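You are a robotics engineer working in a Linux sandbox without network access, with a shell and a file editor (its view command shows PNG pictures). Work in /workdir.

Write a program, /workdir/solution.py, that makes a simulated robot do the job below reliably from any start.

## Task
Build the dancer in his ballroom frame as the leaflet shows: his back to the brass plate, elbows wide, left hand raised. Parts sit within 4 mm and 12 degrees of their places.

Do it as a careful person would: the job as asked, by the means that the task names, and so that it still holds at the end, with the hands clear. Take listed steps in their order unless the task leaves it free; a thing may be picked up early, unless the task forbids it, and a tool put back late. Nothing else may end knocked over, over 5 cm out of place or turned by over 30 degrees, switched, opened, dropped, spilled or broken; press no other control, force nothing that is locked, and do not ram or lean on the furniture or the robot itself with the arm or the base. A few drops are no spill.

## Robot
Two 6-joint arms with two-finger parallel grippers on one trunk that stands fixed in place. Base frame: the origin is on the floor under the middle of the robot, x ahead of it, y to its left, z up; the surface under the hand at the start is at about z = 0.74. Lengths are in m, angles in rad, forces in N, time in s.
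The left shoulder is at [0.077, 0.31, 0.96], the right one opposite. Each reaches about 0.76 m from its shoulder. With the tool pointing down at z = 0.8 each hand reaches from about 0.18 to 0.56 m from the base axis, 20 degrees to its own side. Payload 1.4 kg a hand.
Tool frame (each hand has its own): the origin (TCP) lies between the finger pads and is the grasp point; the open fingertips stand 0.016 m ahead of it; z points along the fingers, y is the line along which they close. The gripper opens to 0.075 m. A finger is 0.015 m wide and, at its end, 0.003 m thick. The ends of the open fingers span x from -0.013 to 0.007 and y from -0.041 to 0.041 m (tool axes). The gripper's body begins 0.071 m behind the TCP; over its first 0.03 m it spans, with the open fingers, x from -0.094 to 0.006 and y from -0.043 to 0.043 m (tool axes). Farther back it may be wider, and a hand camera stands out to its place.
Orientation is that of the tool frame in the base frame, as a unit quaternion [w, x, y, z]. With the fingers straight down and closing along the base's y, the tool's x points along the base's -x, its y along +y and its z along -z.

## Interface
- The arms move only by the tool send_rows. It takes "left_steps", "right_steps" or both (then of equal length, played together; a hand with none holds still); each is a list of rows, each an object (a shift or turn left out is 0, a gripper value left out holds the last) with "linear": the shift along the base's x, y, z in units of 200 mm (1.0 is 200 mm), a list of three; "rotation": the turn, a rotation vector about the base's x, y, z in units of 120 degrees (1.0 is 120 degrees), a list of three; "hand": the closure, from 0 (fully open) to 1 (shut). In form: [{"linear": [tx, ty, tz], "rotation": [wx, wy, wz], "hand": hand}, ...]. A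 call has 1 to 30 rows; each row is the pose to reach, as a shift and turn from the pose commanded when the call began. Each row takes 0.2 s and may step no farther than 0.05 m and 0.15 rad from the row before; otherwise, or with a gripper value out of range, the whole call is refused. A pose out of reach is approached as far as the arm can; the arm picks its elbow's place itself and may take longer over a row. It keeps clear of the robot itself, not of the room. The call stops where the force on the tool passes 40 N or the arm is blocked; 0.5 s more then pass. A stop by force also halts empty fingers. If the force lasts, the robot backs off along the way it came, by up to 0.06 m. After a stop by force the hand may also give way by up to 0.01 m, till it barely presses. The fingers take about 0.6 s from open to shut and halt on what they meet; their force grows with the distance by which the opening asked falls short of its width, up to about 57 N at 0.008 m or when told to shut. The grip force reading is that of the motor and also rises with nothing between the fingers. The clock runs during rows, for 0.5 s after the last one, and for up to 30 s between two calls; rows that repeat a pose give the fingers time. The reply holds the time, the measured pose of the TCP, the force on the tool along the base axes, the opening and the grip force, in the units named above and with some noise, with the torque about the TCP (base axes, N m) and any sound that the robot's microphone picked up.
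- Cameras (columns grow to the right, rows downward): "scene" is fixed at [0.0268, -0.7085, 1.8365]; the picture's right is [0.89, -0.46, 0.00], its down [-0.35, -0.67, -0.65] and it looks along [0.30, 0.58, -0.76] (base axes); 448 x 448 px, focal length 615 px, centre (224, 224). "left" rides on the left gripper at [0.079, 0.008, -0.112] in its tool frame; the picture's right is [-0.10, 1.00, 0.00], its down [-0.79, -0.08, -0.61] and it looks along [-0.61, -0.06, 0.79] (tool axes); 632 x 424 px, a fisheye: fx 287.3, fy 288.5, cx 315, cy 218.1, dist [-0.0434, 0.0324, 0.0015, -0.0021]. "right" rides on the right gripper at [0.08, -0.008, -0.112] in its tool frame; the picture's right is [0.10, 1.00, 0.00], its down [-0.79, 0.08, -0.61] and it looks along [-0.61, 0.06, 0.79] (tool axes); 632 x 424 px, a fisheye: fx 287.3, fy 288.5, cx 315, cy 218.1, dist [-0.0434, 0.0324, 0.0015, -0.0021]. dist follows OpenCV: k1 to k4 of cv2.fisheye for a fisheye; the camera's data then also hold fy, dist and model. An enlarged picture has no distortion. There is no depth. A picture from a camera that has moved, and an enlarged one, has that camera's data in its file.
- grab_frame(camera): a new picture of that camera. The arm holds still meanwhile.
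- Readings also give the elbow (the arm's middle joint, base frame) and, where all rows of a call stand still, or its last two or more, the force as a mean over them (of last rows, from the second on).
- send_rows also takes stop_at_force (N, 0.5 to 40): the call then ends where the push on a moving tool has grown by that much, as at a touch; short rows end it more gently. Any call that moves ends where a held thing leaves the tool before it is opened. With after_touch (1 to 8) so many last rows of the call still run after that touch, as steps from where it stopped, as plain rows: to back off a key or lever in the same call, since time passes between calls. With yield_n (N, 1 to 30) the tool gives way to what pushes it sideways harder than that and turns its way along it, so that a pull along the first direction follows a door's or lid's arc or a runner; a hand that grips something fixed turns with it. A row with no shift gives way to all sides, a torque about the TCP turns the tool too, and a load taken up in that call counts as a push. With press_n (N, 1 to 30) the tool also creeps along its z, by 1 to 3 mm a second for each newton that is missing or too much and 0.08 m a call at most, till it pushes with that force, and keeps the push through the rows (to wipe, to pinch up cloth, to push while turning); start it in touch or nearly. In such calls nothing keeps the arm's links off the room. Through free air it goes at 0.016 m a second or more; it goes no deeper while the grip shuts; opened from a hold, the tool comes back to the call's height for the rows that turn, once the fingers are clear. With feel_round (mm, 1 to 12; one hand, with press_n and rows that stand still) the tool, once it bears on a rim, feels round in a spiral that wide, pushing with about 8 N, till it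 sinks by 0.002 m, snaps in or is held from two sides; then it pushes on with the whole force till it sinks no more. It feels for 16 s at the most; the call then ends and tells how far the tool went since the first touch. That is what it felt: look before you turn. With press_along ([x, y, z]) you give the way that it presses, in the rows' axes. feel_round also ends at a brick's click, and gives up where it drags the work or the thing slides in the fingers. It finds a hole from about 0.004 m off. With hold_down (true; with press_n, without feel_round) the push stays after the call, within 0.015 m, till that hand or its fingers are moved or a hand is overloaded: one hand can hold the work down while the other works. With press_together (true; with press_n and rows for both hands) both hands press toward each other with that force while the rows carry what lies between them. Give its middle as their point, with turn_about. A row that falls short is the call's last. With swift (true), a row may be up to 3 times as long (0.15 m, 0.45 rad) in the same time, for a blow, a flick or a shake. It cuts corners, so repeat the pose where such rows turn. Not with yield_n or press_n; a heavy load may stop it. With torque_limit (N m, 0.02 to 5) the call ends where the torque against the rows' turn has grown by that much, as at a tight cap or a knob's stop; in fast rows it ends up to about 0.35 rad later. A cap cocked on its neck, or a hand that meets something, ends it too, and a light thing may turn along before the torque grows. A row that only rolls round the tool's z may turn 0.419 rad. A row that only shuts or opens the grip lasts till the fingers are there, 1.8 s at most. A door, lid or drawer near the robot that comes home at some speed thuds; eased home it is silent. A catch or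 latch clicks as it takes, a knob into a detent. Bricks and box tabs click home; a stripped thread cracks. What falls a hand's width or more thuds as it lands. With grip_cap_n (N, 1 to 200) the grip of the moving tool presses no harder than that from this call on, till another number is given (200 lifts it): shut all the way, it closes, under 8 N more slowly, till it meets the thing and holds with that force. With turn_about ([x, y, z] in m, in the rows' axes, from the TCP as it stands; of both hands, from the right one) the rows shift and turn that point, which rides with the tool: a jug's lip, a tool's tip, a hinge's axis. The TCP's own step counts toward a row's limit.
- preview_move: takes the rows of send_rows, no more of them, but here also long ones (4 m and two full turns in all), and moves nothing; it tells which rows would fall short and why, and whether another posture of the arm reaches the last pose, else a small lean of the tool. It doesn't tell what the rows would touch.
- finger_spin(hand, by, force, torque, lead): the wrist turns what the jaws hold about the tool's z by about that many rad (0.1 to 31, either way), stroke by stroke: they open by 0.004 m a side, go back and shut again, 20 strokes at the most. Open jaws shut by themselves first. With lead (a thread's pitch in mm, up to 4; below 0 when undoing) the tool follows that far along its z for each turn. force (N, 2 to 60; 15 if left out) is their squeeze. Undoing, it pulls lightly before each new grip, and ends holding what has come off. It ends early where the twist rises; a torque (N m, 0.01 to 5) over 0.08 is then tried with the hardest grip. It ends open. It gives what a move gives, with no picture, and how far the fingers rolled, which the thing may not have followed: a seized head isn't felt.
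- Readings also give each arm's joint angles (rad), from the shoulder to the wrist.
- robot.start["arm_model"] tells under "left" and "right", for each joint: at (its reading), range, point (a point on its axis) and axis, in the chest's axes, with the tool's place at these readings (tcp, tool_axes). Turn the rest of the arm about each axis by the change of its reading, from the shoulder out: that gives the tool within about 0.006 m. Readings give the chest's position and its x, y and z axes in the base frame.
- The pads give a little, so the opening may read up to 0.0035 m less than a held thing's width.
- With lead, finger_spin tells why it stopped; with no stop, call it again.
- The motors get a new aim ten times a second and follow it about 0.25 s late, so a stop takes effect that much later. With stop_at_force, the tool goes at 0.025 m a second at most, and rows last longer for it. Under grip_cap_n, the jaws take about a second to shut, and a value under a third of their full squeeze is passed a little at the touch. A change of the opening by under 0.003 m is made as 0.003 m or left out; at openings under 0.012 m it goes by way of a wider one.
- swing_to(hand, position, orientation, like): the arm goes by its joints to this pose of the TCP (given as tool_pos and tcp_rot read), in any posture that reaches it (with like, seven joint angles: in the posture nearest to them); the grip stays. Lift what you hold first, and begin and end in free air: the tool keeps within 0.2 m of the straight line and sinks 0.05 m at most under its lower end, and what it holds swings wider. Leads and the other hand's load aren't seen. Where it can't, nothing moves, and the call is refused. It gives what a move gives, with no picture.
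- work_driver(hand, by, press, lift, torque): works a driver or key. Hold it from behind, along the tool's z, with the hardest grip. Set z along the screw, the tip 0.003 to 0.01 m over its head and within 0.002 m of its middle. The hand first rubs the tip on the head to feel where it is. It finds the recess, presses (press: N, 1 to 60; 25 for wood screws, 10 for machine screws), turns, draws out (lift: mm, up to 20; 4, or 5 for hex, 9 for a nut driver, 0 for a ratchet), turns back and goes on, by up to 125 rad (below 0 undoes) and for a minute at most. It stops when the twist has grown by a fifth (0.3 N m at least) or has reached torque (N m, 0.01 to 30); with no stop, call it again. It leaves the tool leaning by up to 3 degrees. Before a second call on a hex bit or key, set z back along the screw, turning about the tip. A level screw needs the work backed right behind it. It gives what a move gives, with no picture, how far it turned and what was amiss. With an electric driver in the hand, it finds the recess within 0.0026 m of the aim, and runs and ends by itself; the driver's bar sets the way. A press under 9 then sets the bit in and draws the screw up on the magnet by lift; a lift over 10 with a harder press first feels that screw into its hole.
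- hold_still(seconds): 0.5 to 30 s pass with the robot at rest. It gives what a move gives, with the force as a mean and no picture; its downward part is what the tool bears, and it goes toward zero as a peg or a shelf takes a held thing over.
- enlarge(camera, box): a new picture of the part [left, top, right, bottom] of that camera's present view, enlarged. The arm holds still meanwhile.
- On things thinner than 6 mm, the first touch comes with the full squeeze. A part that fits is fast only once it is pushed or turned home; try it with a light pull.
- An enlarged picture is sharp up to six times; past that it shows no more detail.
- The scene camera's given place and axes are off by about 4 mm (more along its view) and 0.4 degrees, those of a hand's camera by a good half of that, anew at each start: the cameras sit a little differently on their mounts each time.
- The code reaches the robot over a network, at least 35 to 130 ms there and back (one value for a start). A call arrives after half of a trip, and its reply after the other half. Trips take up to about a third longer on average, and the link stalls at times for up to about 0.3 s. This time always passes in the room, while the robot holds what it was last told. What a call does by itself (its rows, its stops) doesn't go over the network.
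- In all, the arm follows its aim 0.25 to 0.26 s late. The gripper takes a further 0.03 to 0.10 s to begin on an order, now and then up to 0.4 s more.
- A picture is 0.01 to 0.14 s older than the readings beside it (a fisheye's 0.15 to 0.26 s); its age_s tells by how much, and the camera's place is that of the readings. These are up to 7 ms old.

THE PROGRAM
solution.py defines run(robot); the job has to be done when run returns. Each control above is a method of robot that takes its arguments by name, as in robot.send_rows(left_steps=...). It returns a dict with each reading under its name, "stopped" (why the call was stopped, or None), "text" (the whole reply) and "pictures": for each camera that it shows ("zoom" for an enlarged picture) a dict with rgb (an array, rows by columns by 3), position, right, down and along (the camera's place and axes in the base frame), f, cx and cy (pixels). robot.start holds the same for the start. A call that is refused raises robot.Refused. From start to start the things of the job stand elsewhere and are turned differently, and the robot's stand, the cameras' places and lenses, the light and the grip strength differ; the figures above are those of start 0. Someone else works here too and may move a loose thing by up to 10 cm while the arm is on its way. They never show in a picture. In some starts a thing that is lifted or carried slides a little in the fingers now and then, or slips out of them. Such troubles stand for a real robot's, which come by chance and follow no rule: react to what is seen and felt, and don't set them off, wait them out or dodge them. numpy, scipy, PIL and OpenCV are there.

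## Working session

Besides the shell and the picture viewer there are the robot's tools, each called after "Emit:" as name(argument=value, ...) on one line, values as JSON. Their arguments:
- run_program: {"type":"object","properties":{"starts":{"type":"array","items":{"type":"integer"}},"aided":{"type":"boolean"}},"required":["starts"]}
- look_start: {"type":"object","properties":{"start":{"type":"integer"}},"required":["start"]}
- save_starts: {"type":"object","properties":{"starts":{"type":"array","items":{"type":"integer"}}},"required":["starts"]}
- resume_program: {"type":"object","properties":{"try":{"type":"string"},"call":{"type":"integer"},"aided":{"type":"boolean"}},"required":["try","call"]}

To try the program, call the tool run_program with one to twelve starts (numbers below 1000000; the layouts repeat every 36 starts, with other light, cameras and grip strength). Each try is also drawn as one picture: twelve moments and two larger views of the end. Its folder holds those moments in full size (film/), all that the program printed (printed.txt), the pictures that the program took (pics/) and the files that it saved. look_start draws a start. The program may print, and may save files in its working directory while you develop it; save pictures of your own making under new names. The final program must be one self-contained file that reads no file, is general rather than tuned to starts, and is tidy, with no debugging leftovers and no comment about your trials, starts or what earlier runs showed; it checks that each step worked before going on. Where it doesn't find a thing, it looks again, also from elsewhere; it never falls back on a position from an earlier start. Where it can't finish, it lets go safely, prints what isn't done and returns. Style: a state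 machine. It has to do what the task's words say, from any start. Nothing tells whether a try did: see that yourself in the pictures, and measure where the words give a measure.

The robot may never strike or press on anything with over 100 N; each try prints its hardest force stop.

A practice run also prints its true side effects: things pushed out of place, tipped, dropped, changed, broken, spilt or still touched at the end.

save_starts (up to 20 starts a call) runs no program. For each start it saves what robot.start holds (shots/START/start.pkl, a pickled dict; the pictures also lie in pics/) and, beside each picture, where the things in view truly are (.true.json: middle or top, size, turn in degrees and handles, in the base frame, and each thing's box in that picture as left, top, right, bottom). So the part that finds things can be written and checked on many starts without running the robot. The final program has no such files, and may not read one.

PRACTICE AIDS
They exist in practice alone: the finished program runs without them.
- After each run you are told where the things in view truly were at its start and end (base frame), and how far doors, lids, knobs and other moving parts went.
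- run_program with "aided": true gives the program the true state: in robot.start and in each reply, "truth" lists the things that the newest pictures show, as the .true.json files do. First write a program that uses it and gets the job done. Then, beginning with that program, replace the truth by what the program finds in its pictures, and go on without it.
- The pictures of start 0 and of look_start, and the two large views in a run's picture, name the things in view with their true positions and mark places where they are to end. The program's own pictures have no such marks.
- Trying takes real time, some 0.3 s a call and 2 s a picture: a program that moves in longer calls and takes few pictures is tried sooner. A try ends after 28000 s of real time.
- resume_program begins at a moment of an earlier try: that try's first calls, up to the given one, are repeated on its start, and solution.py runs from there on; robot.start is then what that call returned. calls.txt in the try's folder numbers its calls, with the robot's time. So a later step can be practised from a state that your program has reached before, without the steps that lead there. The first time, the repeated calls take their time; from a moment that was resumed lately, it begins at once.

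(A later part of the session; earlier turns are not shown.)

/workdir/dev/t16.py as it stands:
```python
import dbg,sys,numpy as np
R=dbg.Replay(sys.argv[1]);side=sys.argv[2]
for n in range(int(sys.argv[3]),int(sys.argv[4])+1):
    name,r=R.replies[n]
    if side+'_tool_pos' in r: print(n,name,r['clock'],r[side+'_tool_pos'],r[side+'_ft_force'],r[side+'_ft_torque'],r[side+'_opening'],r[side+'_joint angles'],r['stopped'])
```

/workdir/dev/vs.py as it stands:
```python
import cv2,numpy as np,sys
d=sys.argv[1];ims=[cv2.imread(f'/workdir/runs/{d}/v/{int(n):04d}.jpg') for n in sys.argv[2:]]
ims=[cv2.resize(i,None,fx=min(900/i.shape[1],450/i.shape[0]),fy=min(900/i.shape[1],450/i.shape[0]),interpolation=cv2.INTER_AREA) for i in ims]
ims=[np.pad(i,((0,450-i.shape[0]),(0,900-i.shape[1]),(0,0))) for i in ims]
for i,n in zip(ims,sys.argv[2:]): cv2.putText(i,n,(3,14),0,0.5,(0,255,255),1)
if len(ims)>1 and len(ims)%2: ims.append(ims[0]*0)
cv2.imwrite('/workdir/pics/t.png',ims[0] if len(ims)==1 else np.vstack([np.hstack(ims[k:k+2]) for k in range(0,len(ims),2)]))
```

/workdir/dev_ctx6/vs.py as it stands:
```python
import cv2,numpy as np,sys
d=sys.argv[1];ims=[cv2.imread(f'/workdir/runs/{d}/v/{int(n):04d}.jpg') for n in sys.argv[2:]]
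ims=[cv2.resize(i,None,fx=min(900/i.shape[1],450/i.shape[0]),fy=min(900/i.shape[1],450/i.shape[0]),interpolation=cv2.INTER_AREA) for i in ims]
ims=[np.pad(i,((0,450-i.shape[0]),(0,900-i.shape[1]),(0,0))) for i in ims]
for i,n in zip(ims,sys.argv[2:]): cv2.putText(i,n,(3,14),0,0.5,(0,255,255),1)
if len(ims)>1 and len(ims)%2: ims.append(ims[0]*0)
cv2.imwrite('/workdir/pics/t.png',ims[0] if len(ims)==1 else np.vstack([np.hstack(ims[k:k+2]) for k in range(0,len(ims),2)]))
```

View /workdir/pics/t.png

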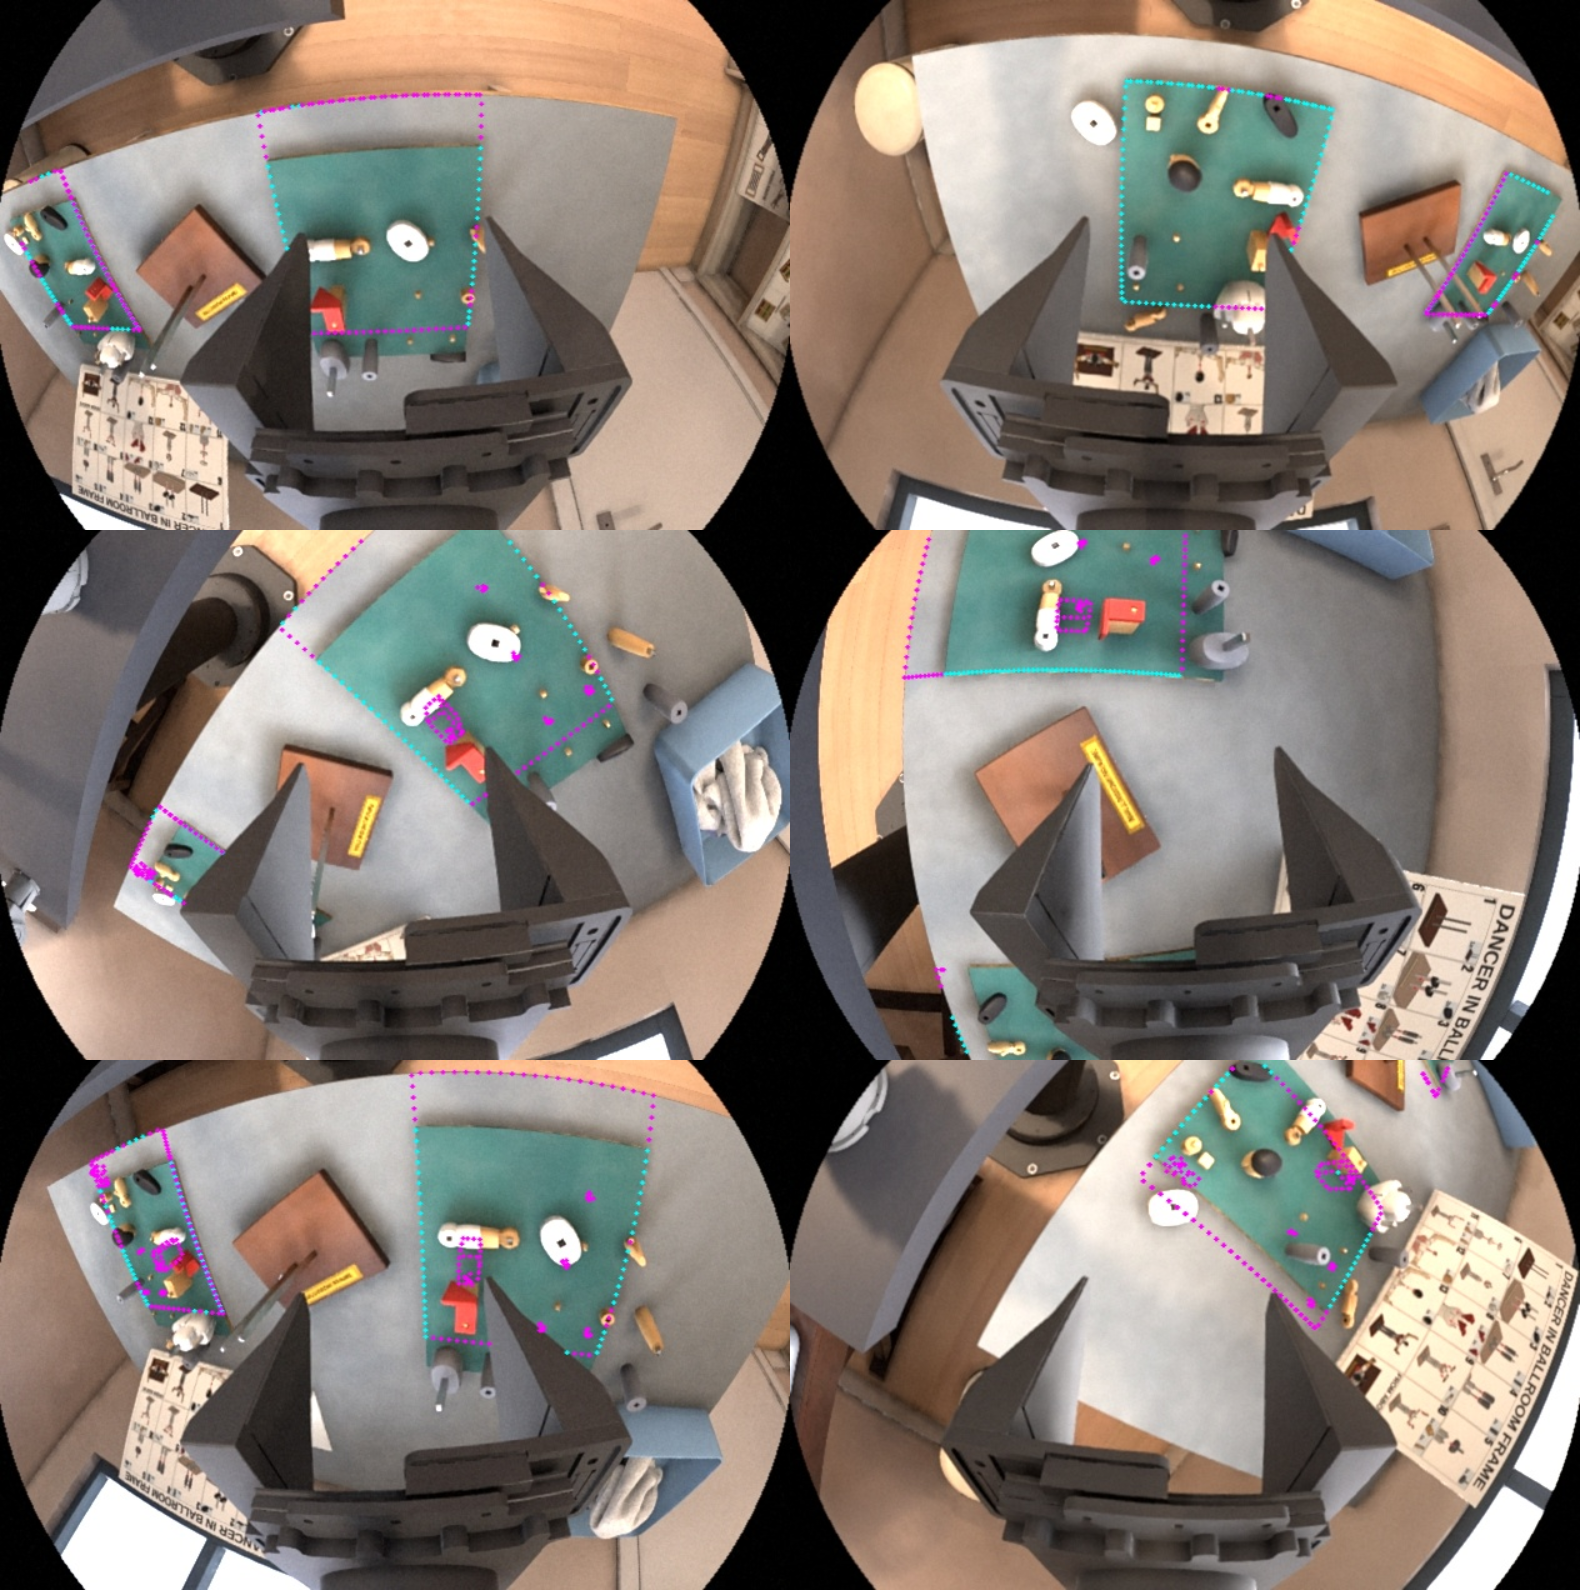

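```bash
cd /workdir/dev; sed -n '1,80p;150,216p' i_match.py
```

```text
from h_room import *


# ---------------------------------------------------------------- finding shapes in pictures

def scan(pictures, poses, points, paints, weights):
    """How well probe points show their paints in each pose; a negative weight asks for another paint."""
    probes, score = apply(poses, points), np.zeros(len(poses))
    for picture in pictures:
        pixels = picture.project(probes)
        match = looks_like(picture.sample(pixels, 1), paints) - 0.4
        score += (match * picture.open_at(pixels)) @ weights
    return score


def flat_poses(base, xs, ys, yaws=(0,)):
    x, y, yaw = grid(xs, ys, yaws)
    return base @ pose(about(2, yaw), np.stack([x, y, 0 * x], 1))


def flat(T):
    """The nearest pose that stands level on the table."""
    return pose(about(2, np.arctan2(T[1, 0], T[0, 0])), [T[0, 3], T[1, 3], TABLE_HEIGHT])


def sharp_edges(values, floor):
    """How surely each pixel lies on a sharp edge, and twice the angle of that edge's normal."""
    gx, gy = (cv2.Sobel(values, -1, *order, scale=0.25) * np.float32([1, 1.3, 1.3]) for order in ((1, 0), (0, 1)))
    cosine, sine = (cv2.GaussianBlur(product.sum(-1), (0, 0), 0.9) for product in (gx * gx - gy * gy, 2 * gx * gy))
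    strength = np.sqrt(np.hypot(cosine, sine))
    sharp = np.square((strength - 0.6 * cv2.blur(strength, (9, 9)) - 0.4 * cv2.erode(strength, np.ones((7, 7)))).clip(0))
    return sharp / (sharp + (floor + np.percentile(strength, 30)) ** 2), np.arctan2(sine, cosine)


PART_PAINTS = np.array([GREY, BLACK, WHITE, WOOD, RED])
WAYS = sphere(150)
CELLS, BINS, EDGE_POINTS, FACE_POINTS = 14, 8, 56, 24


def evidence(pictures, points):
    """For each paint of the parts, how much the pictures tell of an unknown thing at the points."""
    total, count = np.zeros((len(points), len(PART_PAINTS))), np.full(len(points), 0.6)
    for picture in pictures:
        pixels = picture.project(points)
        seen = np.flatnonzero(picture.open_at(pixels))
        if len(seen):
            level = int(picture.fisheye is None)
            values = picture.levels()[level] - picture.grey
            free = cv2.resize(picture.bare.astype(np.uint8), values.shape[1::-1], interpolation=cv2.INTER_NEAREST)
            distance = cv2.distanceTransform((sharp_edges(values, 0.022)[0] * free < 0.5).astype(np.uint8), cv2.DIST_L2, 3)
            column, row = (pixels[seen] / 2 ** level).astype(int).T
            scale = picture.scale(apply(inverse(picture.pose), points[seen]))
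            weight = (scale / 2000).clip(0.2, 1)
            near = np.exp(-(distance[row, column].clip(max=1000) * 2 ** level / scale / (7 * MM)) ** 2)
            total[seen] += looks_like(values[row, column, None], PART_PAINTS) * (near * weight)[:, None]
            count[seen] += weight
    return total / count[:, None]


def even(count, wanted):
    return np.linspace(0, max(count - 1, 0), wanted).round().astype(int)


@functools.cache
def sketches(shape):
    """From each of the ways: points of the contour and of the faces, the contour's normals, the faces' paints, weights."""
    skin, normals, paints = shape.skin(shape.radius / 8)
    found = []
    for way in WAYS:
        eye = shape.middle + 0.35 * way
        contour = shape.contour(eye, shape.radius / CELLS)
        facing = np.flatnonzero((normals @ way > 0.4) & ~shape.hides(skin, eye) & (paints <= RED))
        facing = facing if len(facing) else np.flatnonzero(paints <= RED)
        edge, face = even(len(contour['points']), EDGE_POINTS), facing[even(len(facing), FACE_POINTS)]
        weights = np.where(contour['kinds'][edge] == CREASE, 0.5, 1) * len(contour['points']) / EDGE_POINTS
        found.append((np.concatenate([contour['points'][edge], skin[face]]) - shape.middle, contour['across'][edge],
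                      paints[face], np.append(weights, np.full(FACE_POINTS, 0.5 * weights.sum() / FACE_POINTS))))
    return [np.array(column, np.float32) for column in zip(*found)]


    poses = pose(rotations, floor + offsets[best] + low[:, None] * EZ) @ pose(position=-shape.middle)
    found = []
    for _ in range(count):
        k = scores.argmax()
        found.append((scores[k], poses[k]))
        scores[gap(poses, poses[k])[1] < 35 * DEG] = -np.inf
    return found


def hole_turn(shape, T, pictures):
    """By how much the square holes in the pictures are turned from those of a shape, or None if none shows well."""
    total = 0
    for picture in pictures:
        eye = apply(inverse(T), picture.pose[:3, 3])
        for hole in shape.holes:
            corners, normal = hole.edges[:, 0], hole.edges[0, 3]
            centre, half = corners.mean(0), np.linalg.norm(corners[1] - corners[0]) / 2
            facing, rim = unit(eye - centre) @ normal, apply(T, corners + 0.5 * MM * normal)
            if facing < 0.3 or picture.hidden(rim, [(shape, T)]).sum() > 1 or not picture.contains(picture.project(rim)).all():
                continue
            scale, steps = picture.scale(apply(inverse(picture.pose), rim[0])), np.linspace(-1.8, 1.8, 81) * half
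            places = steps + 1j * steps[:, None]
            pixels = picture.project(apply(T, centre + np.stack([places.real, places.imag, 0 * places.real], -1)))
            values = cv2.GaussianBlur(picture.sample(pixels), (0, 0), max(1.5, 0.6 / (scale * facing * (steps[1] - steps[0]))))
            doubled = np.square(cv2.Scharr(values, -1, 1, 0) + 1j * cv2.Scharr(values, -1, 0, 1)).sum(-1)
            way = np.exp(0.5j * np.angle(doubled))
            off_side = np.abs((places / way).real) - half
            weights = np.abs(doubled) ** 0.6 * np.exp(-(off_side / (0.8 * MM)) ** 2) * (np.abs(places) < 1.55 * half)
            found = (weights * way ** 4).sum() / (weights.sum() + 1e-9) / complex(*unit(corners[1] - corners[0])[:2]) ** 4
            print('    hole facing %.2f scale %.0f sure %.2f yaw %.1f'%(facing,scale,abs(found),np.angle(found)/4/DEG)) #DBG
            total += found * abs(found) * min(facing * scale / 2000, 1)
    return np.angle(total) / 4 if abs(total) > 0.2 else None


class Match:
    """A shape fitted to pictures from a rough pose. Its score (mm) is the length of contour that they bear out."""

    def __init__(self, shape, T, pictures, blockers, space, play=1.0):
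        self.shape, self.pictures, self.blockers = shape, pictures, blockers
        centred = Node(T @ pose(position=shape.middle), np.array([0.2 * shape.radius, 0.25]) * play)
        chain = [centred, Node(pose(position=-shape.middle))]
        views = [(picture, [(shape, chain)], blockers) for picture in pictures]
        fit = Fit(views, ladder(max(0.2 * shape.radius * play, 2 * MM)), 110)
        self.T = chained(chain)
        self.judge(fit, space)
        fit.undo()

    def judge(self, fit, space):
        shape, shown = self.shape, [trace for trace in fit.traces if trace.count > 8]
        self.score = self.share = 0.0
        if shown:
            supports = np.concatenate([trace.support() for trace in shown])
            weights = np.concatenate([np.where(t.found['kinds'] == CREASE, 0.5, 1) * t.spacing / MM for t in shown])
            self.share = float(supports @ weights / weights.sum())
            self.paint = np.mean([self.painted(trace.picture) for trace in shown])
            self.hover = min(space.above(shape, self.T), max(space.apart(shape, self.T[None])[0], 0)) if space else 0
            self.score = (self.share - 0.3 + 0.4 * (self.paint - 0.7) - 25 * max(abs(self.hover) - 3 * MM, 0)) \
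                * weights.sum() / len(self.pictures)

    def painted(self, picture):
        """How well the faces show their paints."""
        points, normals, paints = self.shape.skin(self.shape.radius / 8)
        eye = apply(inverse(self.T), picture.pose[:3, 3])
        facing = (np.sum(normals * unit(eye - points), 1) > 0.4) & ~self.shape.hides(points, eye)
        pixels = picture.project(apply(self.T, points[facing]))
        seen = picture.open_at(pixels)
        return looks_like(picture.sample(pixels[seen][None])[0], paints[facing][seen], (1.3, 1.2, 1.2)).mean() if seen.any() else 0.7
```

```bash
cd /workdir/runs; sed -n '/CARRY raised hand/,/^\[964 /p' 030_start9/log.txt | cut -c1-210 | head -70; echo; sed -n '/CARRY right scapula/,$p' 030_start2/log.txt | cut -c1-200 | grep -v "^   peg\|glided" | head -50
```

```text
[904 t=1667 real=3126 cpu=203 mem=379] CARRY raised hand right seat c2.3 w14 rel2
   peg 2 raised:0.71 upper :0.76 raised:0.80 finger:0.85 finger:0.92 off [-2.1  5.1 36.1 26.7 -2.1 21. ] hold [-0.1  0.   0.3  2.  39.9 -0.2]
[915 t=1689 real=3166 cpu=204 mem=379] ALIGN raised hand 
   glided [-0.6 -0.7 17.7 -4.3  1.5  4.9]
   peg 2 raised:0.70 upper :0.83 raised:0.81 finger:0.80 finger:0.89 off [ 0.9 -0.9 17.1 -8.  -1.2  4.6] hold [-0.   0.   0.3  2.2 38.3  1.4]
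   glided [ 1.3  0.  10.8 -2.9  0.8  1.5]
   peg 2 raised:0.69 upper :0.88 raised:0.85 finger:0.80 finger:0.92 off [ 1.7  0.2 11.   0.7 -0.1  3.6] hold [-0.   0.   0.4  3.  42.7  3. ]
[923 t=1699 real=3187 cpu=204 mem=379] THREAD raised hand 
   tap [ 0.3  1.4 -0.7  8.5 -2.9  1.7]
   feel [0. 0.] 0.0 1 [-0.  -1.  -1.3 -5.7 -2.7 -0.8]
   feel [2. 0.] 0.0 1 [ 1.9 -0.4 -3.3 -0.9 -2.5  0.2]
   feel [2. 0.] 0.0 2 [ 5.2 -1.8 -4.5 -7.9 -5.7 -6.8]
   feel [2. 0.] 1.5 1 [ 3.7 -1.4 -3.4 -5.4 -4.2 22.6]
   feel [2. 0.] 1.5 2 [  3.1  -1.2  -4.7 -13.5  -0.6  22.3]
[933 t=1727 real=3256 cpu=205 mem=379] LOWER raised hand 
   light 12.9 9.0
   lowered [ 0.7  2.6  4.3 15.7 -7.5 -0.3]
   pressed [ 1.6  0.2  3.5 -9.  -6.  -1.2]
   lowered [ 2.3  3.   4.5 22.9 -8.1  1.2]
   pressed [ 2.8 -3.   3.9 17.9 -2.2 -2.2]
   lowered [ 2.3  5.9  2.9 26.4 -9.8 -3.4]
[942 t=1751 real=3326 cpu=205 mem=379] VERIFY raised hand 
   examine 2 raised hand 0.18/-20 0.22/-14 0.18/-21 0.19/-19 4 best 0.22 moved [   3.3   -0.1   -0.3  -63.2 -137.4  -25.1]
   verify False [-0.2 -0.   0.1  0.7 -2.9  1.4]
[952 t=1766 real=3347 cpu=206 mem=379] VERIFY raised hand 
   examine 2 raised hand 0.16/-18 0.18/-14 0.17/-18 0.13/-25 4 best 0.18 moved [   5.1   -1.3   -0.4 -131.6 -196.2  182.5]
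   verify False [-0.1 -0.1  0.1  3.1 -3.2 -1.9]
[960 t=1778 real=3366 cpu=207 mem=379] VERIFY raised hand 
   examine 2 raised hand 0.26/-10 0.28/-2 0.23/-10 0.27/-7 4 best 0.28 moved [   0.8    1.1   -0.7 -107.9   32.9   12.4]
   verify False [-0.1  0.   0.  -0.  -2.7  0.8]
raised hand: the part does not sit on its seat
[962 t=1778 real=3369 cpu=207 mem=379] RECOVER raised hand 
[964 t=1788 real=3380 cpu=207 mem=379] CHOOSE raised hand 

[495 t=805 real=1658 cpu=116 mem=416] CARRY right scapula right seat c1.7 w36 rel15
[507 t=832 real=1722 cpu=117 mem=416] ALIGN right scapula 
[515 t=842 real=1749 cpu=118 mem=416] THREAD right scapula 
   tap [-1.   0.2 -4.2  1.1  3.8 -5.9]
   feel [0. 0.] 0.0 1 [ -2.9   1.7 -11.6  19.9  26.7  -4.4]
[524 t=863 real=1799 cpu=118 mem=416] LOWER right scapula 
   light 35.7 10.0
[528 t=873 real=1821 cpu=118 mem=416] VERIFY right scapula 
   examine 2 right scapula 0.47/7 0.74/24 0.60/22 0.66/24 4 best 0.74 moved [ -0.2  -0.9   4.2 206.3  -5.7 -64.4]
   verify True [ -0.5  -1.    3.6 205.2 -21.6 -77.8]
[539 t=895 real=1857 cpu=119 mem=416] VERIFY right scapula 
   examine 2 right scapula 0.32/8 0.81/105 0.81/105 0.81/105 0.27/-0 0.24/-7 7 best 0.81 moved [ -0.1   0.4   4.6  60.6 -21.9  -3.9]
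   verify True [ -0.    0.7   4.7  58.5 -22.2  -5.4]
[541 t=895 real=1862 cpu=120 mem=416] PRESS right scapula 
   width 36.3 35.3 miss [-0.9 -0.9 -1.3 11.2  4.6  0.6]
[564 t=938 real=1941 cpu=121 mem=416] LOWER right scapula 
   light 36.5 7.4
[568 t=948 real=1962 cpu=121 mem=416] VERIFY right scapula 
   examine 2 right scapula 0.37/10 0.77/37 0.78/38 0.39/2 0.22/-1 0.21/-10 7 best 0.77 moved [  0.1  -0.9   3.7  82.1 -29.  -13.8]
   verify True [ -0.   -0.7   3.9  88.6 -28.9 -23.3]
[571 t=949 real=1966 cpu=122 mem=416] PRESS right scapula 
   width 36.3 35.3 miss [-1.9 -1.4 -1.5 10.4  2.2  4.1]
[593 t=983 real=2016 cpu=123 mem=416] LOWER right scapula 
[593 t=983 real=2016 cpu=123 mem=416] END
```

```bash
cd /workdir/dev; ls ../runs/030_start9/v | grep "09[0-6]" | tr '\n' ' '; python vs.py 030_start9 0923 0933 0945 0952; cp ../pics/t.png ../pics/t1.png; python vs.py 030_start2 0515 0524 0541 0571; python - <<'E'
import cv2,numpy as np
a=cv2.imread('/workdir/pics/t1.png');b=cv2.imread('/workdir/pics/t.png')
cv2.imwrite('/workdir/pics/t.png',np.vstack([a,b]))
E
```

```text
0904.jpg 0915.jpg 0919.jpg 0923.jpg 0945.jpg 0954.jpg 0962.jpg [ WARN:0@0.017] global loadsave.cpp:275 findDecoder imread_('/workdir/runs/030_start9/v/0933.jpg'): can't open/read file: check file path/integrity
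[ WARN:0@0.021] global loadsave.cpp:275 findDecoder imread_('/workdir/runs/030_start9/v/0952.jpg'): can't open/read file: check file path/integrity
Traceback (most recent call last):
  File "/workdir/dev/vs.py", line 3, in <module>
    ims=[cv2.resize(i,None,fx=min(900/i.shape[1],450/i.shape[0]),fy=min(900/i.shape[1],450/i.shape[0]),interpolation=cv2.INTER_AREA) for i in ims]
                                      ^^^^^^^
AttributeError: 'NoneType' object has no attribute 'shape'
Traceback (most recent call last):
  File "<stdin>", line 3, in <module>
ValueError: all the input array dimensions except for the concatenation axis must match exactly, but along dimension 1, the array at index 0 has size 1580 and the array at index 1 has size 1800
```

View /workdir/pics/t.png

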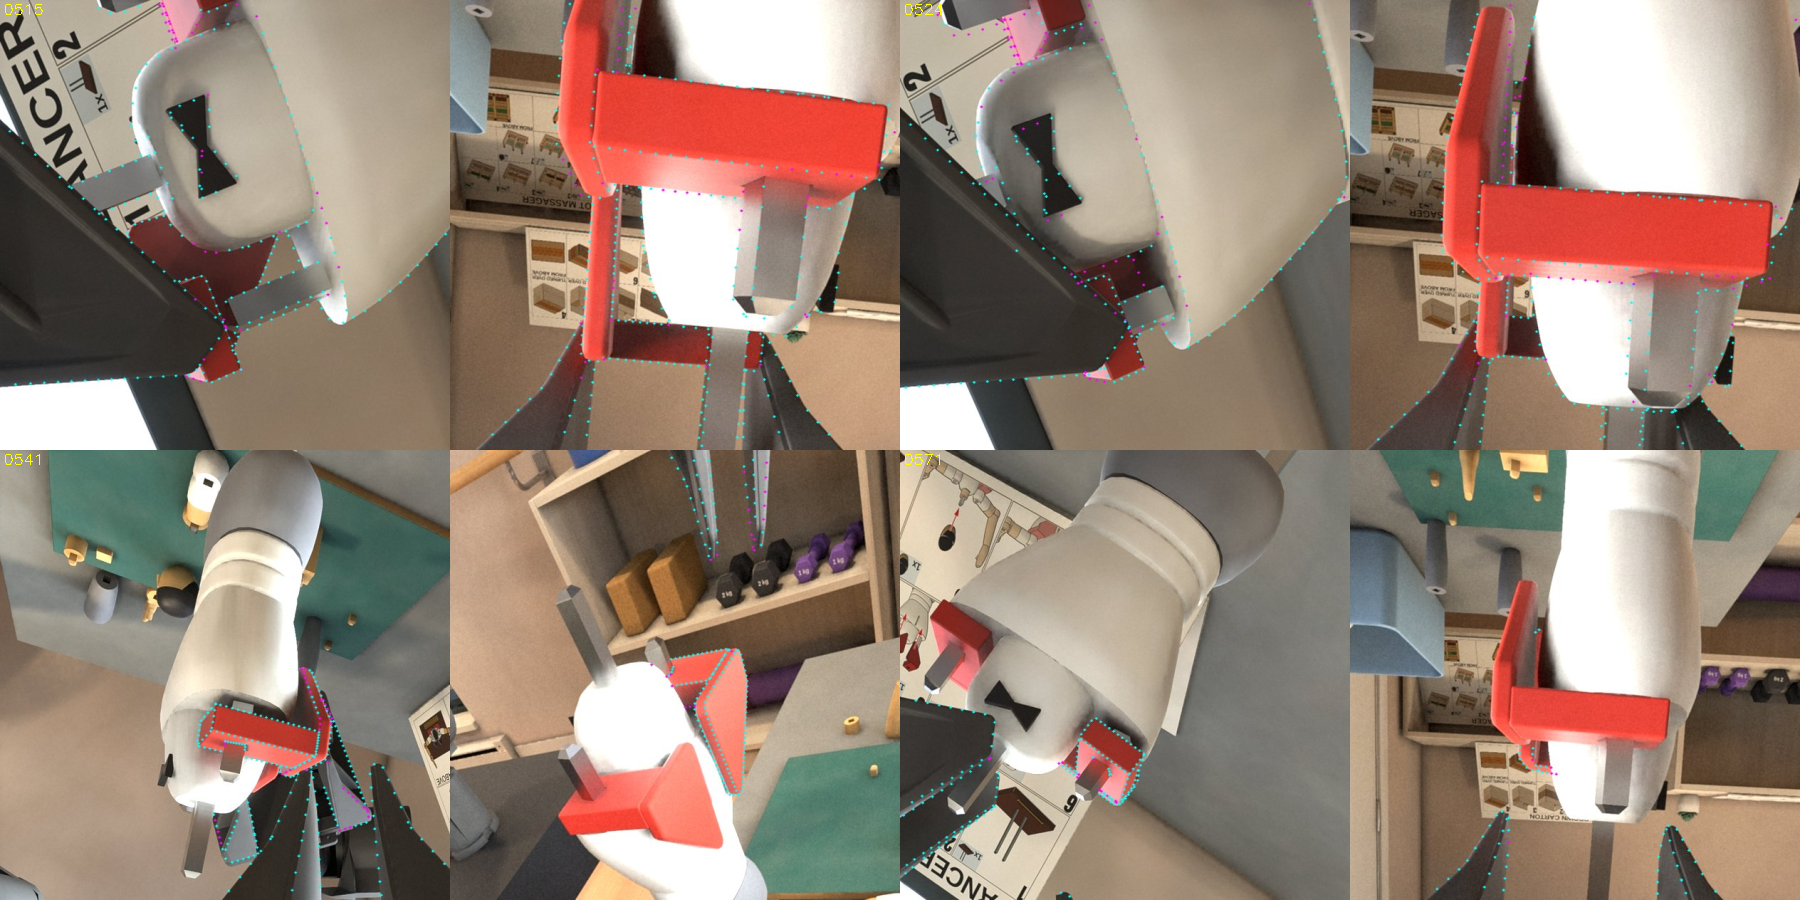

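```bash
cd /workdir/dev; python vs.py 030_start9 0919 0923 0945 0962; python t16.py 030_start9 right 923 942
```

```text
924 send_rows 1702.6 [0.4775, 0.0123, 1.0798] [0.5, 1.4, 0.7] [-0.08, 0.04, -0.01] 0.0125 [0.585, 0.513, 0.0, 0.932, 0.92, 1.365, -0.101] None
925 send_rows 1705.9 [0.4786, 0.0144, 1.0805] [0.0, -0.3, -0.6] [0.0, -0.02, 0.02] 0.0125 [0.588, 0.515, 0.0, 0.93, 0.913, 1.37, -0.101] None
926 send_rows 1709.1 [0.4774, 0.0137, 1.0783] [3.0, 2.1, 1.4] [-0.02, -0.03, -0.01] 0.0125 [0.59, 0.513, 0.0, 0.937, 0.915, 1.37, -0.099] None
927 send_rows 1712.3 [0.4781, 0.0146, 1.0814] [4.5, 3.0, 4.5] [-0.11, 0.11, 0.02] 0.0125 [0.59, 0.525, 0.0, 0.909, 0.929, 1.367, -0.101] None
928 send_rows 1716.9 [0.479, 0.0149, 1.0751] [-3.8, -2.5, -2.4] [-0.02, -0.05, 0.02] 0.0125 [0.59, 0.499, 0.0, 0.983, 0.867, 1.372, -0.099] None
929 send_rows 1719.0 [0.4773, 0.0137, 1.0745] [1.3, 0.2, 1.8] [-0.04, 0.04, 0.06] 0.0125 [0.592, 0.504, 0.0, 0.969, 0.892, 1.375, -0.101] None
930 send_rows 1721.0 [0.4791, 0.0128, 1.0723] [-0.2, -0.2, 0.2] [-0.04, 0.07, 0.01] 0.0125 [0.586, 0.499, 0.0, 0.99, 0.871, 1.372, -0.103] None
931 send_rows 1722.8 [0.4805, 0.0098, 1.0709] [-6.6, -4.5, -4.1] [0.06, -0.1, -0.08] 0.0125 [0.581, 0.504, 0.0, 0.981, 0.883, 1.375, -0.106] None
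932 send_rows 1725.0 [0.4799, 0.0109, 1.072] [-3.9, -1.6, -2.7] [0.02, -0.04, -0.04] 0.0125 [0.579, 0.506, 0.0, 0.976, 0.885, 1.353, -0.127] None
933 send_rows 1727.1 [0.4797, 0.0116, 1.0708] [-6.0, -4.7, -4.0] [0.06, -0.07, 0.04] 0.0125 [0.581, 0.517, 0.0, 0.96, 0.899, 1.354, -0.127] None
934 send_rows 1727.9 [0.4788, 0.0113, 1.072] [-4.9, -3.3, -3.2] [0.04, -0.06, 0.03] 0.0129 [0.581, 0.518, 0.0, 0.949, 0.911, 1.354, -0.127] None
935 send_rows 1731.5 [0.4817, 0.0128, 1.0706] [-5.4, -4.5, -4.2] [0.08, -0.09, 0.07] 0.0129 [0.581, 0.489, 0.0, 1.021, 0.834, 1.354, -0.124] None
936 send_rows 1733.5 [0.481, 0.0108, 1.0698] [0.4, 0.1, 1.3] [0.01, 0.03, 0.01] 0.0129 [0.579, 0.51, 0.0, 0.977, 0.883, 1.356, -0.129] None
937 send_rows 1737.0 [0.4831, 0.0119, 1.0707] [7.8, 4.4, 6.0] [-0.06, 0.07, 0.0] 0.0129 [0.576, 0.485, 0.0, 1.028, 0.826, 1.351, -0.127] None
938 send_rows 1739.2 [0.4795, 0.0073, 1.0699] [-4.1, -1.9, -1.3] [0.06, -0.05, 0.02] 0.0129 [0.571, 0.463, 0.0, 1.063, 0.82, 1.346, -0.127] None
939 send_rows 1742.6 [0.4851, 0.0141, 1.0691] [2.4, 1.2, 1.9] [-0.01, 0.01, -0.02] 0.0129 [0.579, 0.492, 0.0, 1.028, 0.815, 1.356, -0.124] None
940 send_rows 1746.0 [0.483, 0.0116, 1.0713] [3.2, 1.7, 2.1] [-0.04, 0.05, -0.04] 0.0129 [0.576, 0.497, 0.0, 1.004, 0.848, 1.349, -0.126] None
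941 send_rows 1747.1 [0.4824, 0.0123, 1.0712] [-0.2, 0.0, -0.3] [-0.03, -0.05, 0.0] 0.0201 [0.578, 0.497, 0.0, 1.004, 0.848, 1.349, -0.126] None
942 send_rows 1751.1 [0.4634, -0.0094, 1.0992] [-0.3, 0.9, -1.6] [-0.03, -0.01, 0.0] 0.0201 [0.557, 0.414, 0.0, 1.005, 0.937, 1.332, -0.141] None
```

View /workdir/pics/t.png

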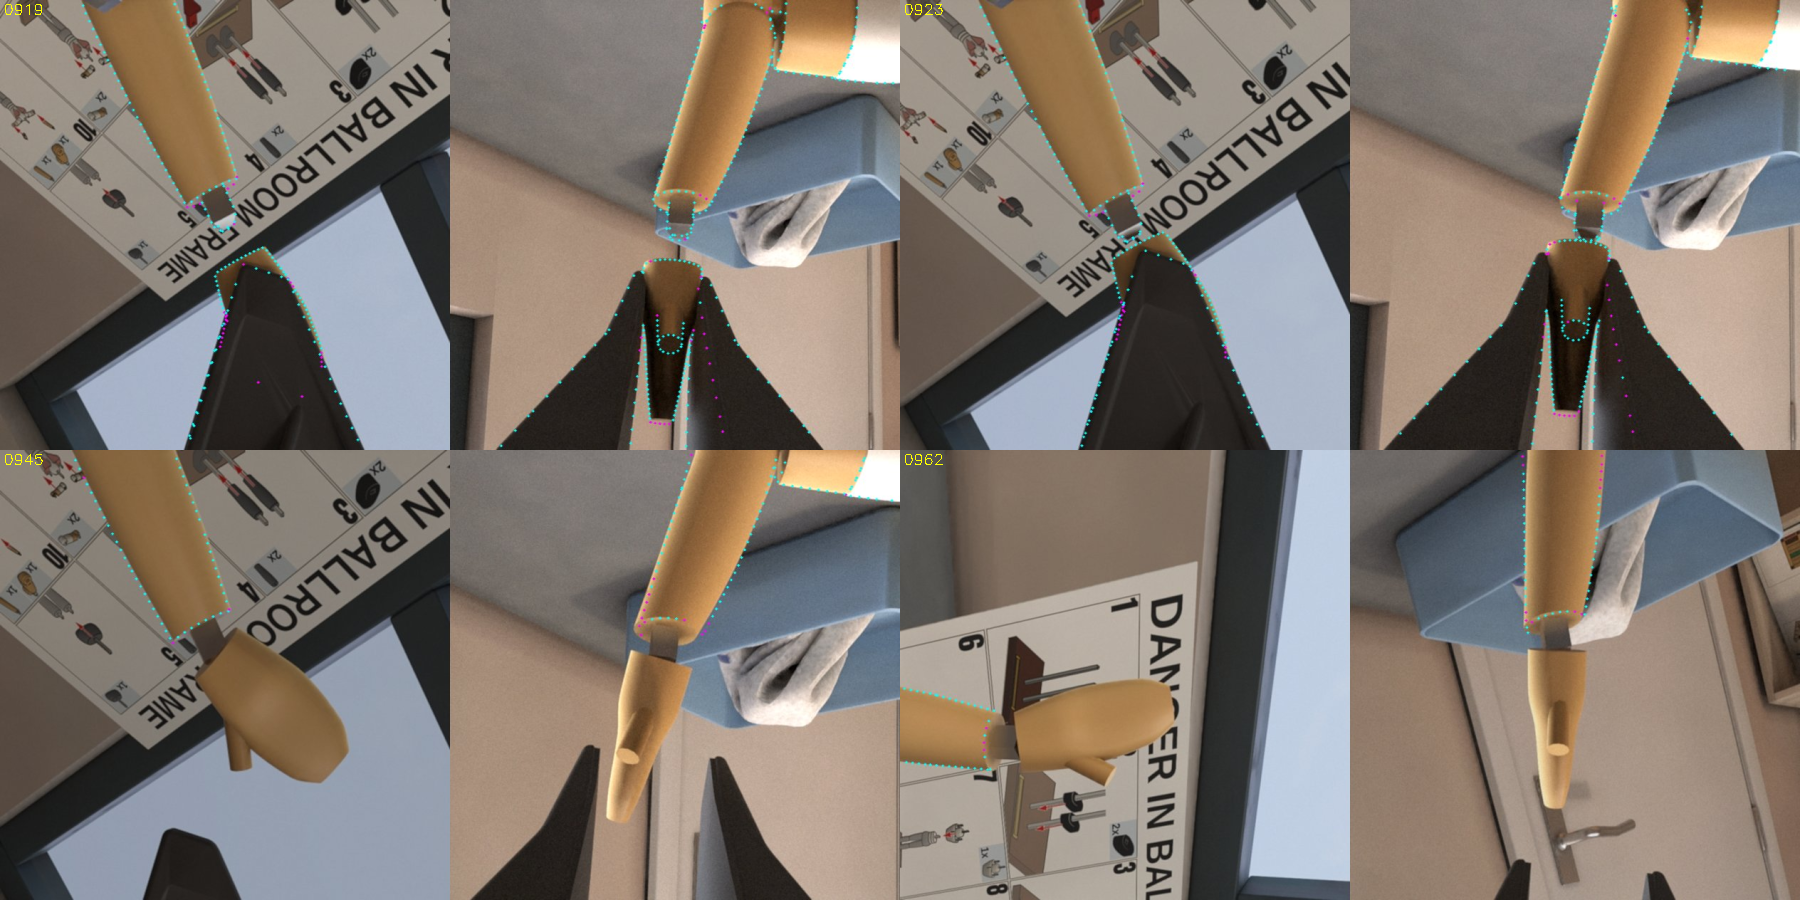

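```bash
cd /workdir/runs; sed -n '/CARRY raised forearm/,/RECOVER/p' 030_start7/log.txt | cut -c1-210 | head -14; echo; sed -n '/CARRY raised hand/,/RECOVER/p' 030_start10/log.txt | cut -c1-210 | head -14; echo; sed -n '/APPROACH level forearm/,$p' 030_start7/log.txt | cut -c1-170 | grep -v "TAKE\|GAUGE\|DECIDE" | head -40
```

```text
[723 t=1290 real=2506 cpu=142 mem=341] CARRY raised forearm left seat c0.1 w18 rel2
   peg 2 raised:0.71 left s:0.74 upper :0.70 finger:0.87 finger:0.69 off [-0.3 -1.1 35.5  8.9  1.9 -1.7] hold [-0.1  0.1 -0.   0.1  8.3  2.7]
[735 t=1319 real=2559 cpu=144 mem=341] ALIGN raised forearm 
   glided [-0.4  0.4 18.   4.7  0.6 -1.6]
   peg 2 raised:0.73 left s:0.76 upper :0.72 finger:0.84 finger:0.78 off [-1.   0.5 17.7  9.6  0.3  0.4] hold [-0.1  0.1  0.1  1.5  8.6  3. ]
   glided [-0.4 -0.1 11.8  5.8  0.1 -2.4]
   peg 2 raised:0.73 left s:0.74 upper :0.72 finger:0.84 finger:0.81 off [ 0.3 -0.  11.7 15.4  2.  -0.1] hold [0.  0.  0.  5.  1.9 4.3]
[743 t=1330 real=2579 cpu=144 mem=341] THREAD raised forearm 
   tap [  0.2  -2.8  -2.5 -10.6   2.7   1.1]
   feel [0. 0.] 0.0 1 [ 0.8  0.4 -3.3  9.6 -0.4 -2.1]
   feel [0. 0.] 0.0 2 [ 2.5  1.3 -5.4 17.9 -6.3  3.2]
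   peg 2 raised:0.72 left s:0.67 upper :0.28 finger:0.81 finger:0.84 off [-0.7 -0.4  3.6 15.1 -6.9  7.7] hold [-0.1  0.1 -0.2  5.9  4.2  5.7]
raised forearm: the part or its peg is not where it should be
[750 t=1343 real=2609 cpu=144 mem=341] RECOVER raised forearm 

[782 t=1346 real=2467 cpu=141 mem=372] CARRY raised hand left seat c0.1 w12 rel2
   peg 2 raised:0.65 upper :0.58 raised:0.67 finger:0.77 finger:0.81 off [ 0.2 -0.9 39.4 -1.  -9.4  7.2] hold [-0.7 -0.1  1.  -1.6  8.1 -1.2]
[793 t=1373 real=2514 cpu=144 mem=372] ALIGN raised hand 
   glided [-0.4 -0.2 17.6 -0.5 -2.   2. ]
   peg 2 raised:0.66 upper :0.54 raised:0.70 finger:0.87 finger:0.87 off [ 0.1  0.  17.8 -2.4 -4.7 -1.5] hold [-0.7 -0.2  1.  -3.3  8.6 -2.4]
   glided [-0.  -0.4 11.9 -1.3 -2.1 -0.8]
   peg 2 raised:0.66 upper :0.54 raised:0.69 finger:0.85 finger:0.85 off [-0.4 -0.3 11.9 -3.8 -2.2 -0.9] hold [-0.7 -0.2  0.9 -3.2  7.3 -2.7]
[801 t=1385 real=2534 cpu=144 mem=372] THREAD raised hand 
   tap [ 0.3  1.8 -3.6 12.6 -1.9  0.2]
   feel [0. 0.] 0.0 1 [ 1.8 -1.3 -4.5 -7.8 -5.4 -5.2]
   feel [0. 0.] 0.0 2 [  3.2  -2.4  -7.1 -17.5  -9.6  -7. ]
   peg 2 raised:0.71 upper :0.34 raised:0.34 finger:0.87 finger:0.88 off [  1.6  -0.5   3.2 -22.6  -8.2  -3.1] hold [-0.8 -0.2  1.  -5.3  0.8 -3.1]
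raised hand: the part or its peg is not where it should be
[807 t=1395 real=2560 cpu=145 mem=372] RECOVER raised hand 

[794 t=1421 real=2761 cpu=156 mem=341] APPROACH level forearm right air c7.2 w22 rel0
   examine 2 level forearm 0.50/74 0.67/115 0.34/13 0.36/24 0.53/64 5 best 0.67 moved [ -1.9   2.1  -3.4 -18.8  10.7   4.6]
   width 22.0 17.8 miss [ 3.   0.2  0.7 -9.8  2.3 14.3]
   examine 2 level forearm 0.20/-32 0.22/-21 0.16/-40 0.23/-23 0.25/-14 0.19/-44 21 best 0.72 moved [   6.2   -2.1   -1.2  -74.8 -142.4 -212.9]
[825 t=1497 real=2852 cpu=160 mem=341] OFFER level forearm right air c5.7 w19 rel0
[833 t=1527 real=2895 cpu=162 mem=341] APPROACH level forearm left seat c3.5 w19 rel2
   examine 2 level forearm 0.47/63 0.66/113 0.39/27 0.37/22 0.53/73 5 best 0.66 moved [-1.3  0.6 -2.7 -6.   9.   0.3]
   width 18.7 17.8 miss [ 1.8 -1.3  2.2  8.2  6.2 -5.5]
   examine 2 level forearm 0.82/126 0.82/118 0.33/-11 0.34/-2 0.60/64 5 best 0.82 moved [  0.5  -0.1  -1.1  11.7 -43.   -5. ]
[852 t=1556 real=2963 cpu=166 mem=341] APPROACH level forearm right air c8.4 w19 rel0
   examine 2 level forearm 0.77/121 0.76/112 0.32/-1 0.39/16 0.59/60 5 best 0.77 moved [ 0.  -0.  -0.3  0.2 -0.5  2.6]
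   width 19.3 18.3 miss [  5.7  -0.8  -2.9 -10.4  -4.3 -49.3]
   examine 2 level forearm 0.41/35 0.69/113 0.32/11 0.34/11 0.57/76 5 best 0.69 moved [   1.4   -0.6    0.1   -9.8   -0.2 -103.8]
[882 t=1622 real=3075 cpu=168 mem=341] APPROACH level forearm left seat c5.0 w19 rel2
   examine 2 level forearm 0.71/121 0.71/119 0.36/26 0.38/24 0.61/81 5 best 0.71 moved [ 0.  -0.  -0.3 -1.9 -3.7 -3.2]
   width 18.7 17.8 miss [-1.3 -0.3 -1.1  5.9 -2.6 -6.7]
   examine 2 level forearm 0.81/141 0.81/139 0.28/-8 0.41/24 0.58/71 5 best 0.81 moved [ -0.1   0.2  -1.4   0.8 -51.7 -22.2]
[905 t=1661 real=3155 cpu=172 mem=341] APPROACH level forearm right air c8.4 w19 rel0
   examine 2 level forearm 0.81/134 0.81/133 0.32/-0 0.39/12 0.59/69 5 best 0.81 moved [ 0.1  0.1 -0.2  1.6 -0.1 -4.8]
   width 19.4 17.8 miss [ 3.8  0.2 -0.2 -4.6 -2.7 13.8]
   examine 2 level forearm 0.70/124 0.70/123 0.38/32 0.33/16 0.56/79 5 best 0.70 moved [ 0.9  0.  -1.   0.6 -2.8 15. ]
[936 t=1731 real=3272 cpu=176 mem=341] OFFER level forearm right air c18.5 w19 rel0
[946 t=1766 real=3336 cpu=180 mem=341] APPROACH level forearm left table c7.8 w18 rel0
   examine 2 level forearm 0.58/80 0.70/124 0.34/13 0.39/23 0.58/81 5 best 0.70 moved [-1.  -0.3 -3.5 -4.4 -3.9  1.9]
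   width 17.7 16.8 miss [-0.3 -0.2 -0.5  1.3 -1.   1.5]
   examine 2 level forearm 0.79/135 0.80/135 0.39/22 0.42/27 0.62/82 5 best 0.79 moved [-1.  -0.2  0.4  5.9  6.4  1.1]
[965 t=1799 real=3400 cpu=184 mem=341] PUT_DOWN level forearm left table c5.5 w18 rel0
   down [ 1.1 -1.5 -1.  -1.6  0.4 -0.3]
[979 t=1840 real=3460 cpu=185 mem=341] APPROACH level forearm right seat c1.5 w18 rel2
   examine 2 level forearm 0.74/135 0.73/133 0.38/18 0.36/9 0.63/89 5 best 0.74 moved [  1.   -0.1  -0.1 -10.2  -7.1   0.1]
   width 17.7 16.6 miss [-1.  -3.2 -0.7 -4.8  2.2 13. ]
[1007 t=1910 real=3547 cpu=187 mem=341] END
```

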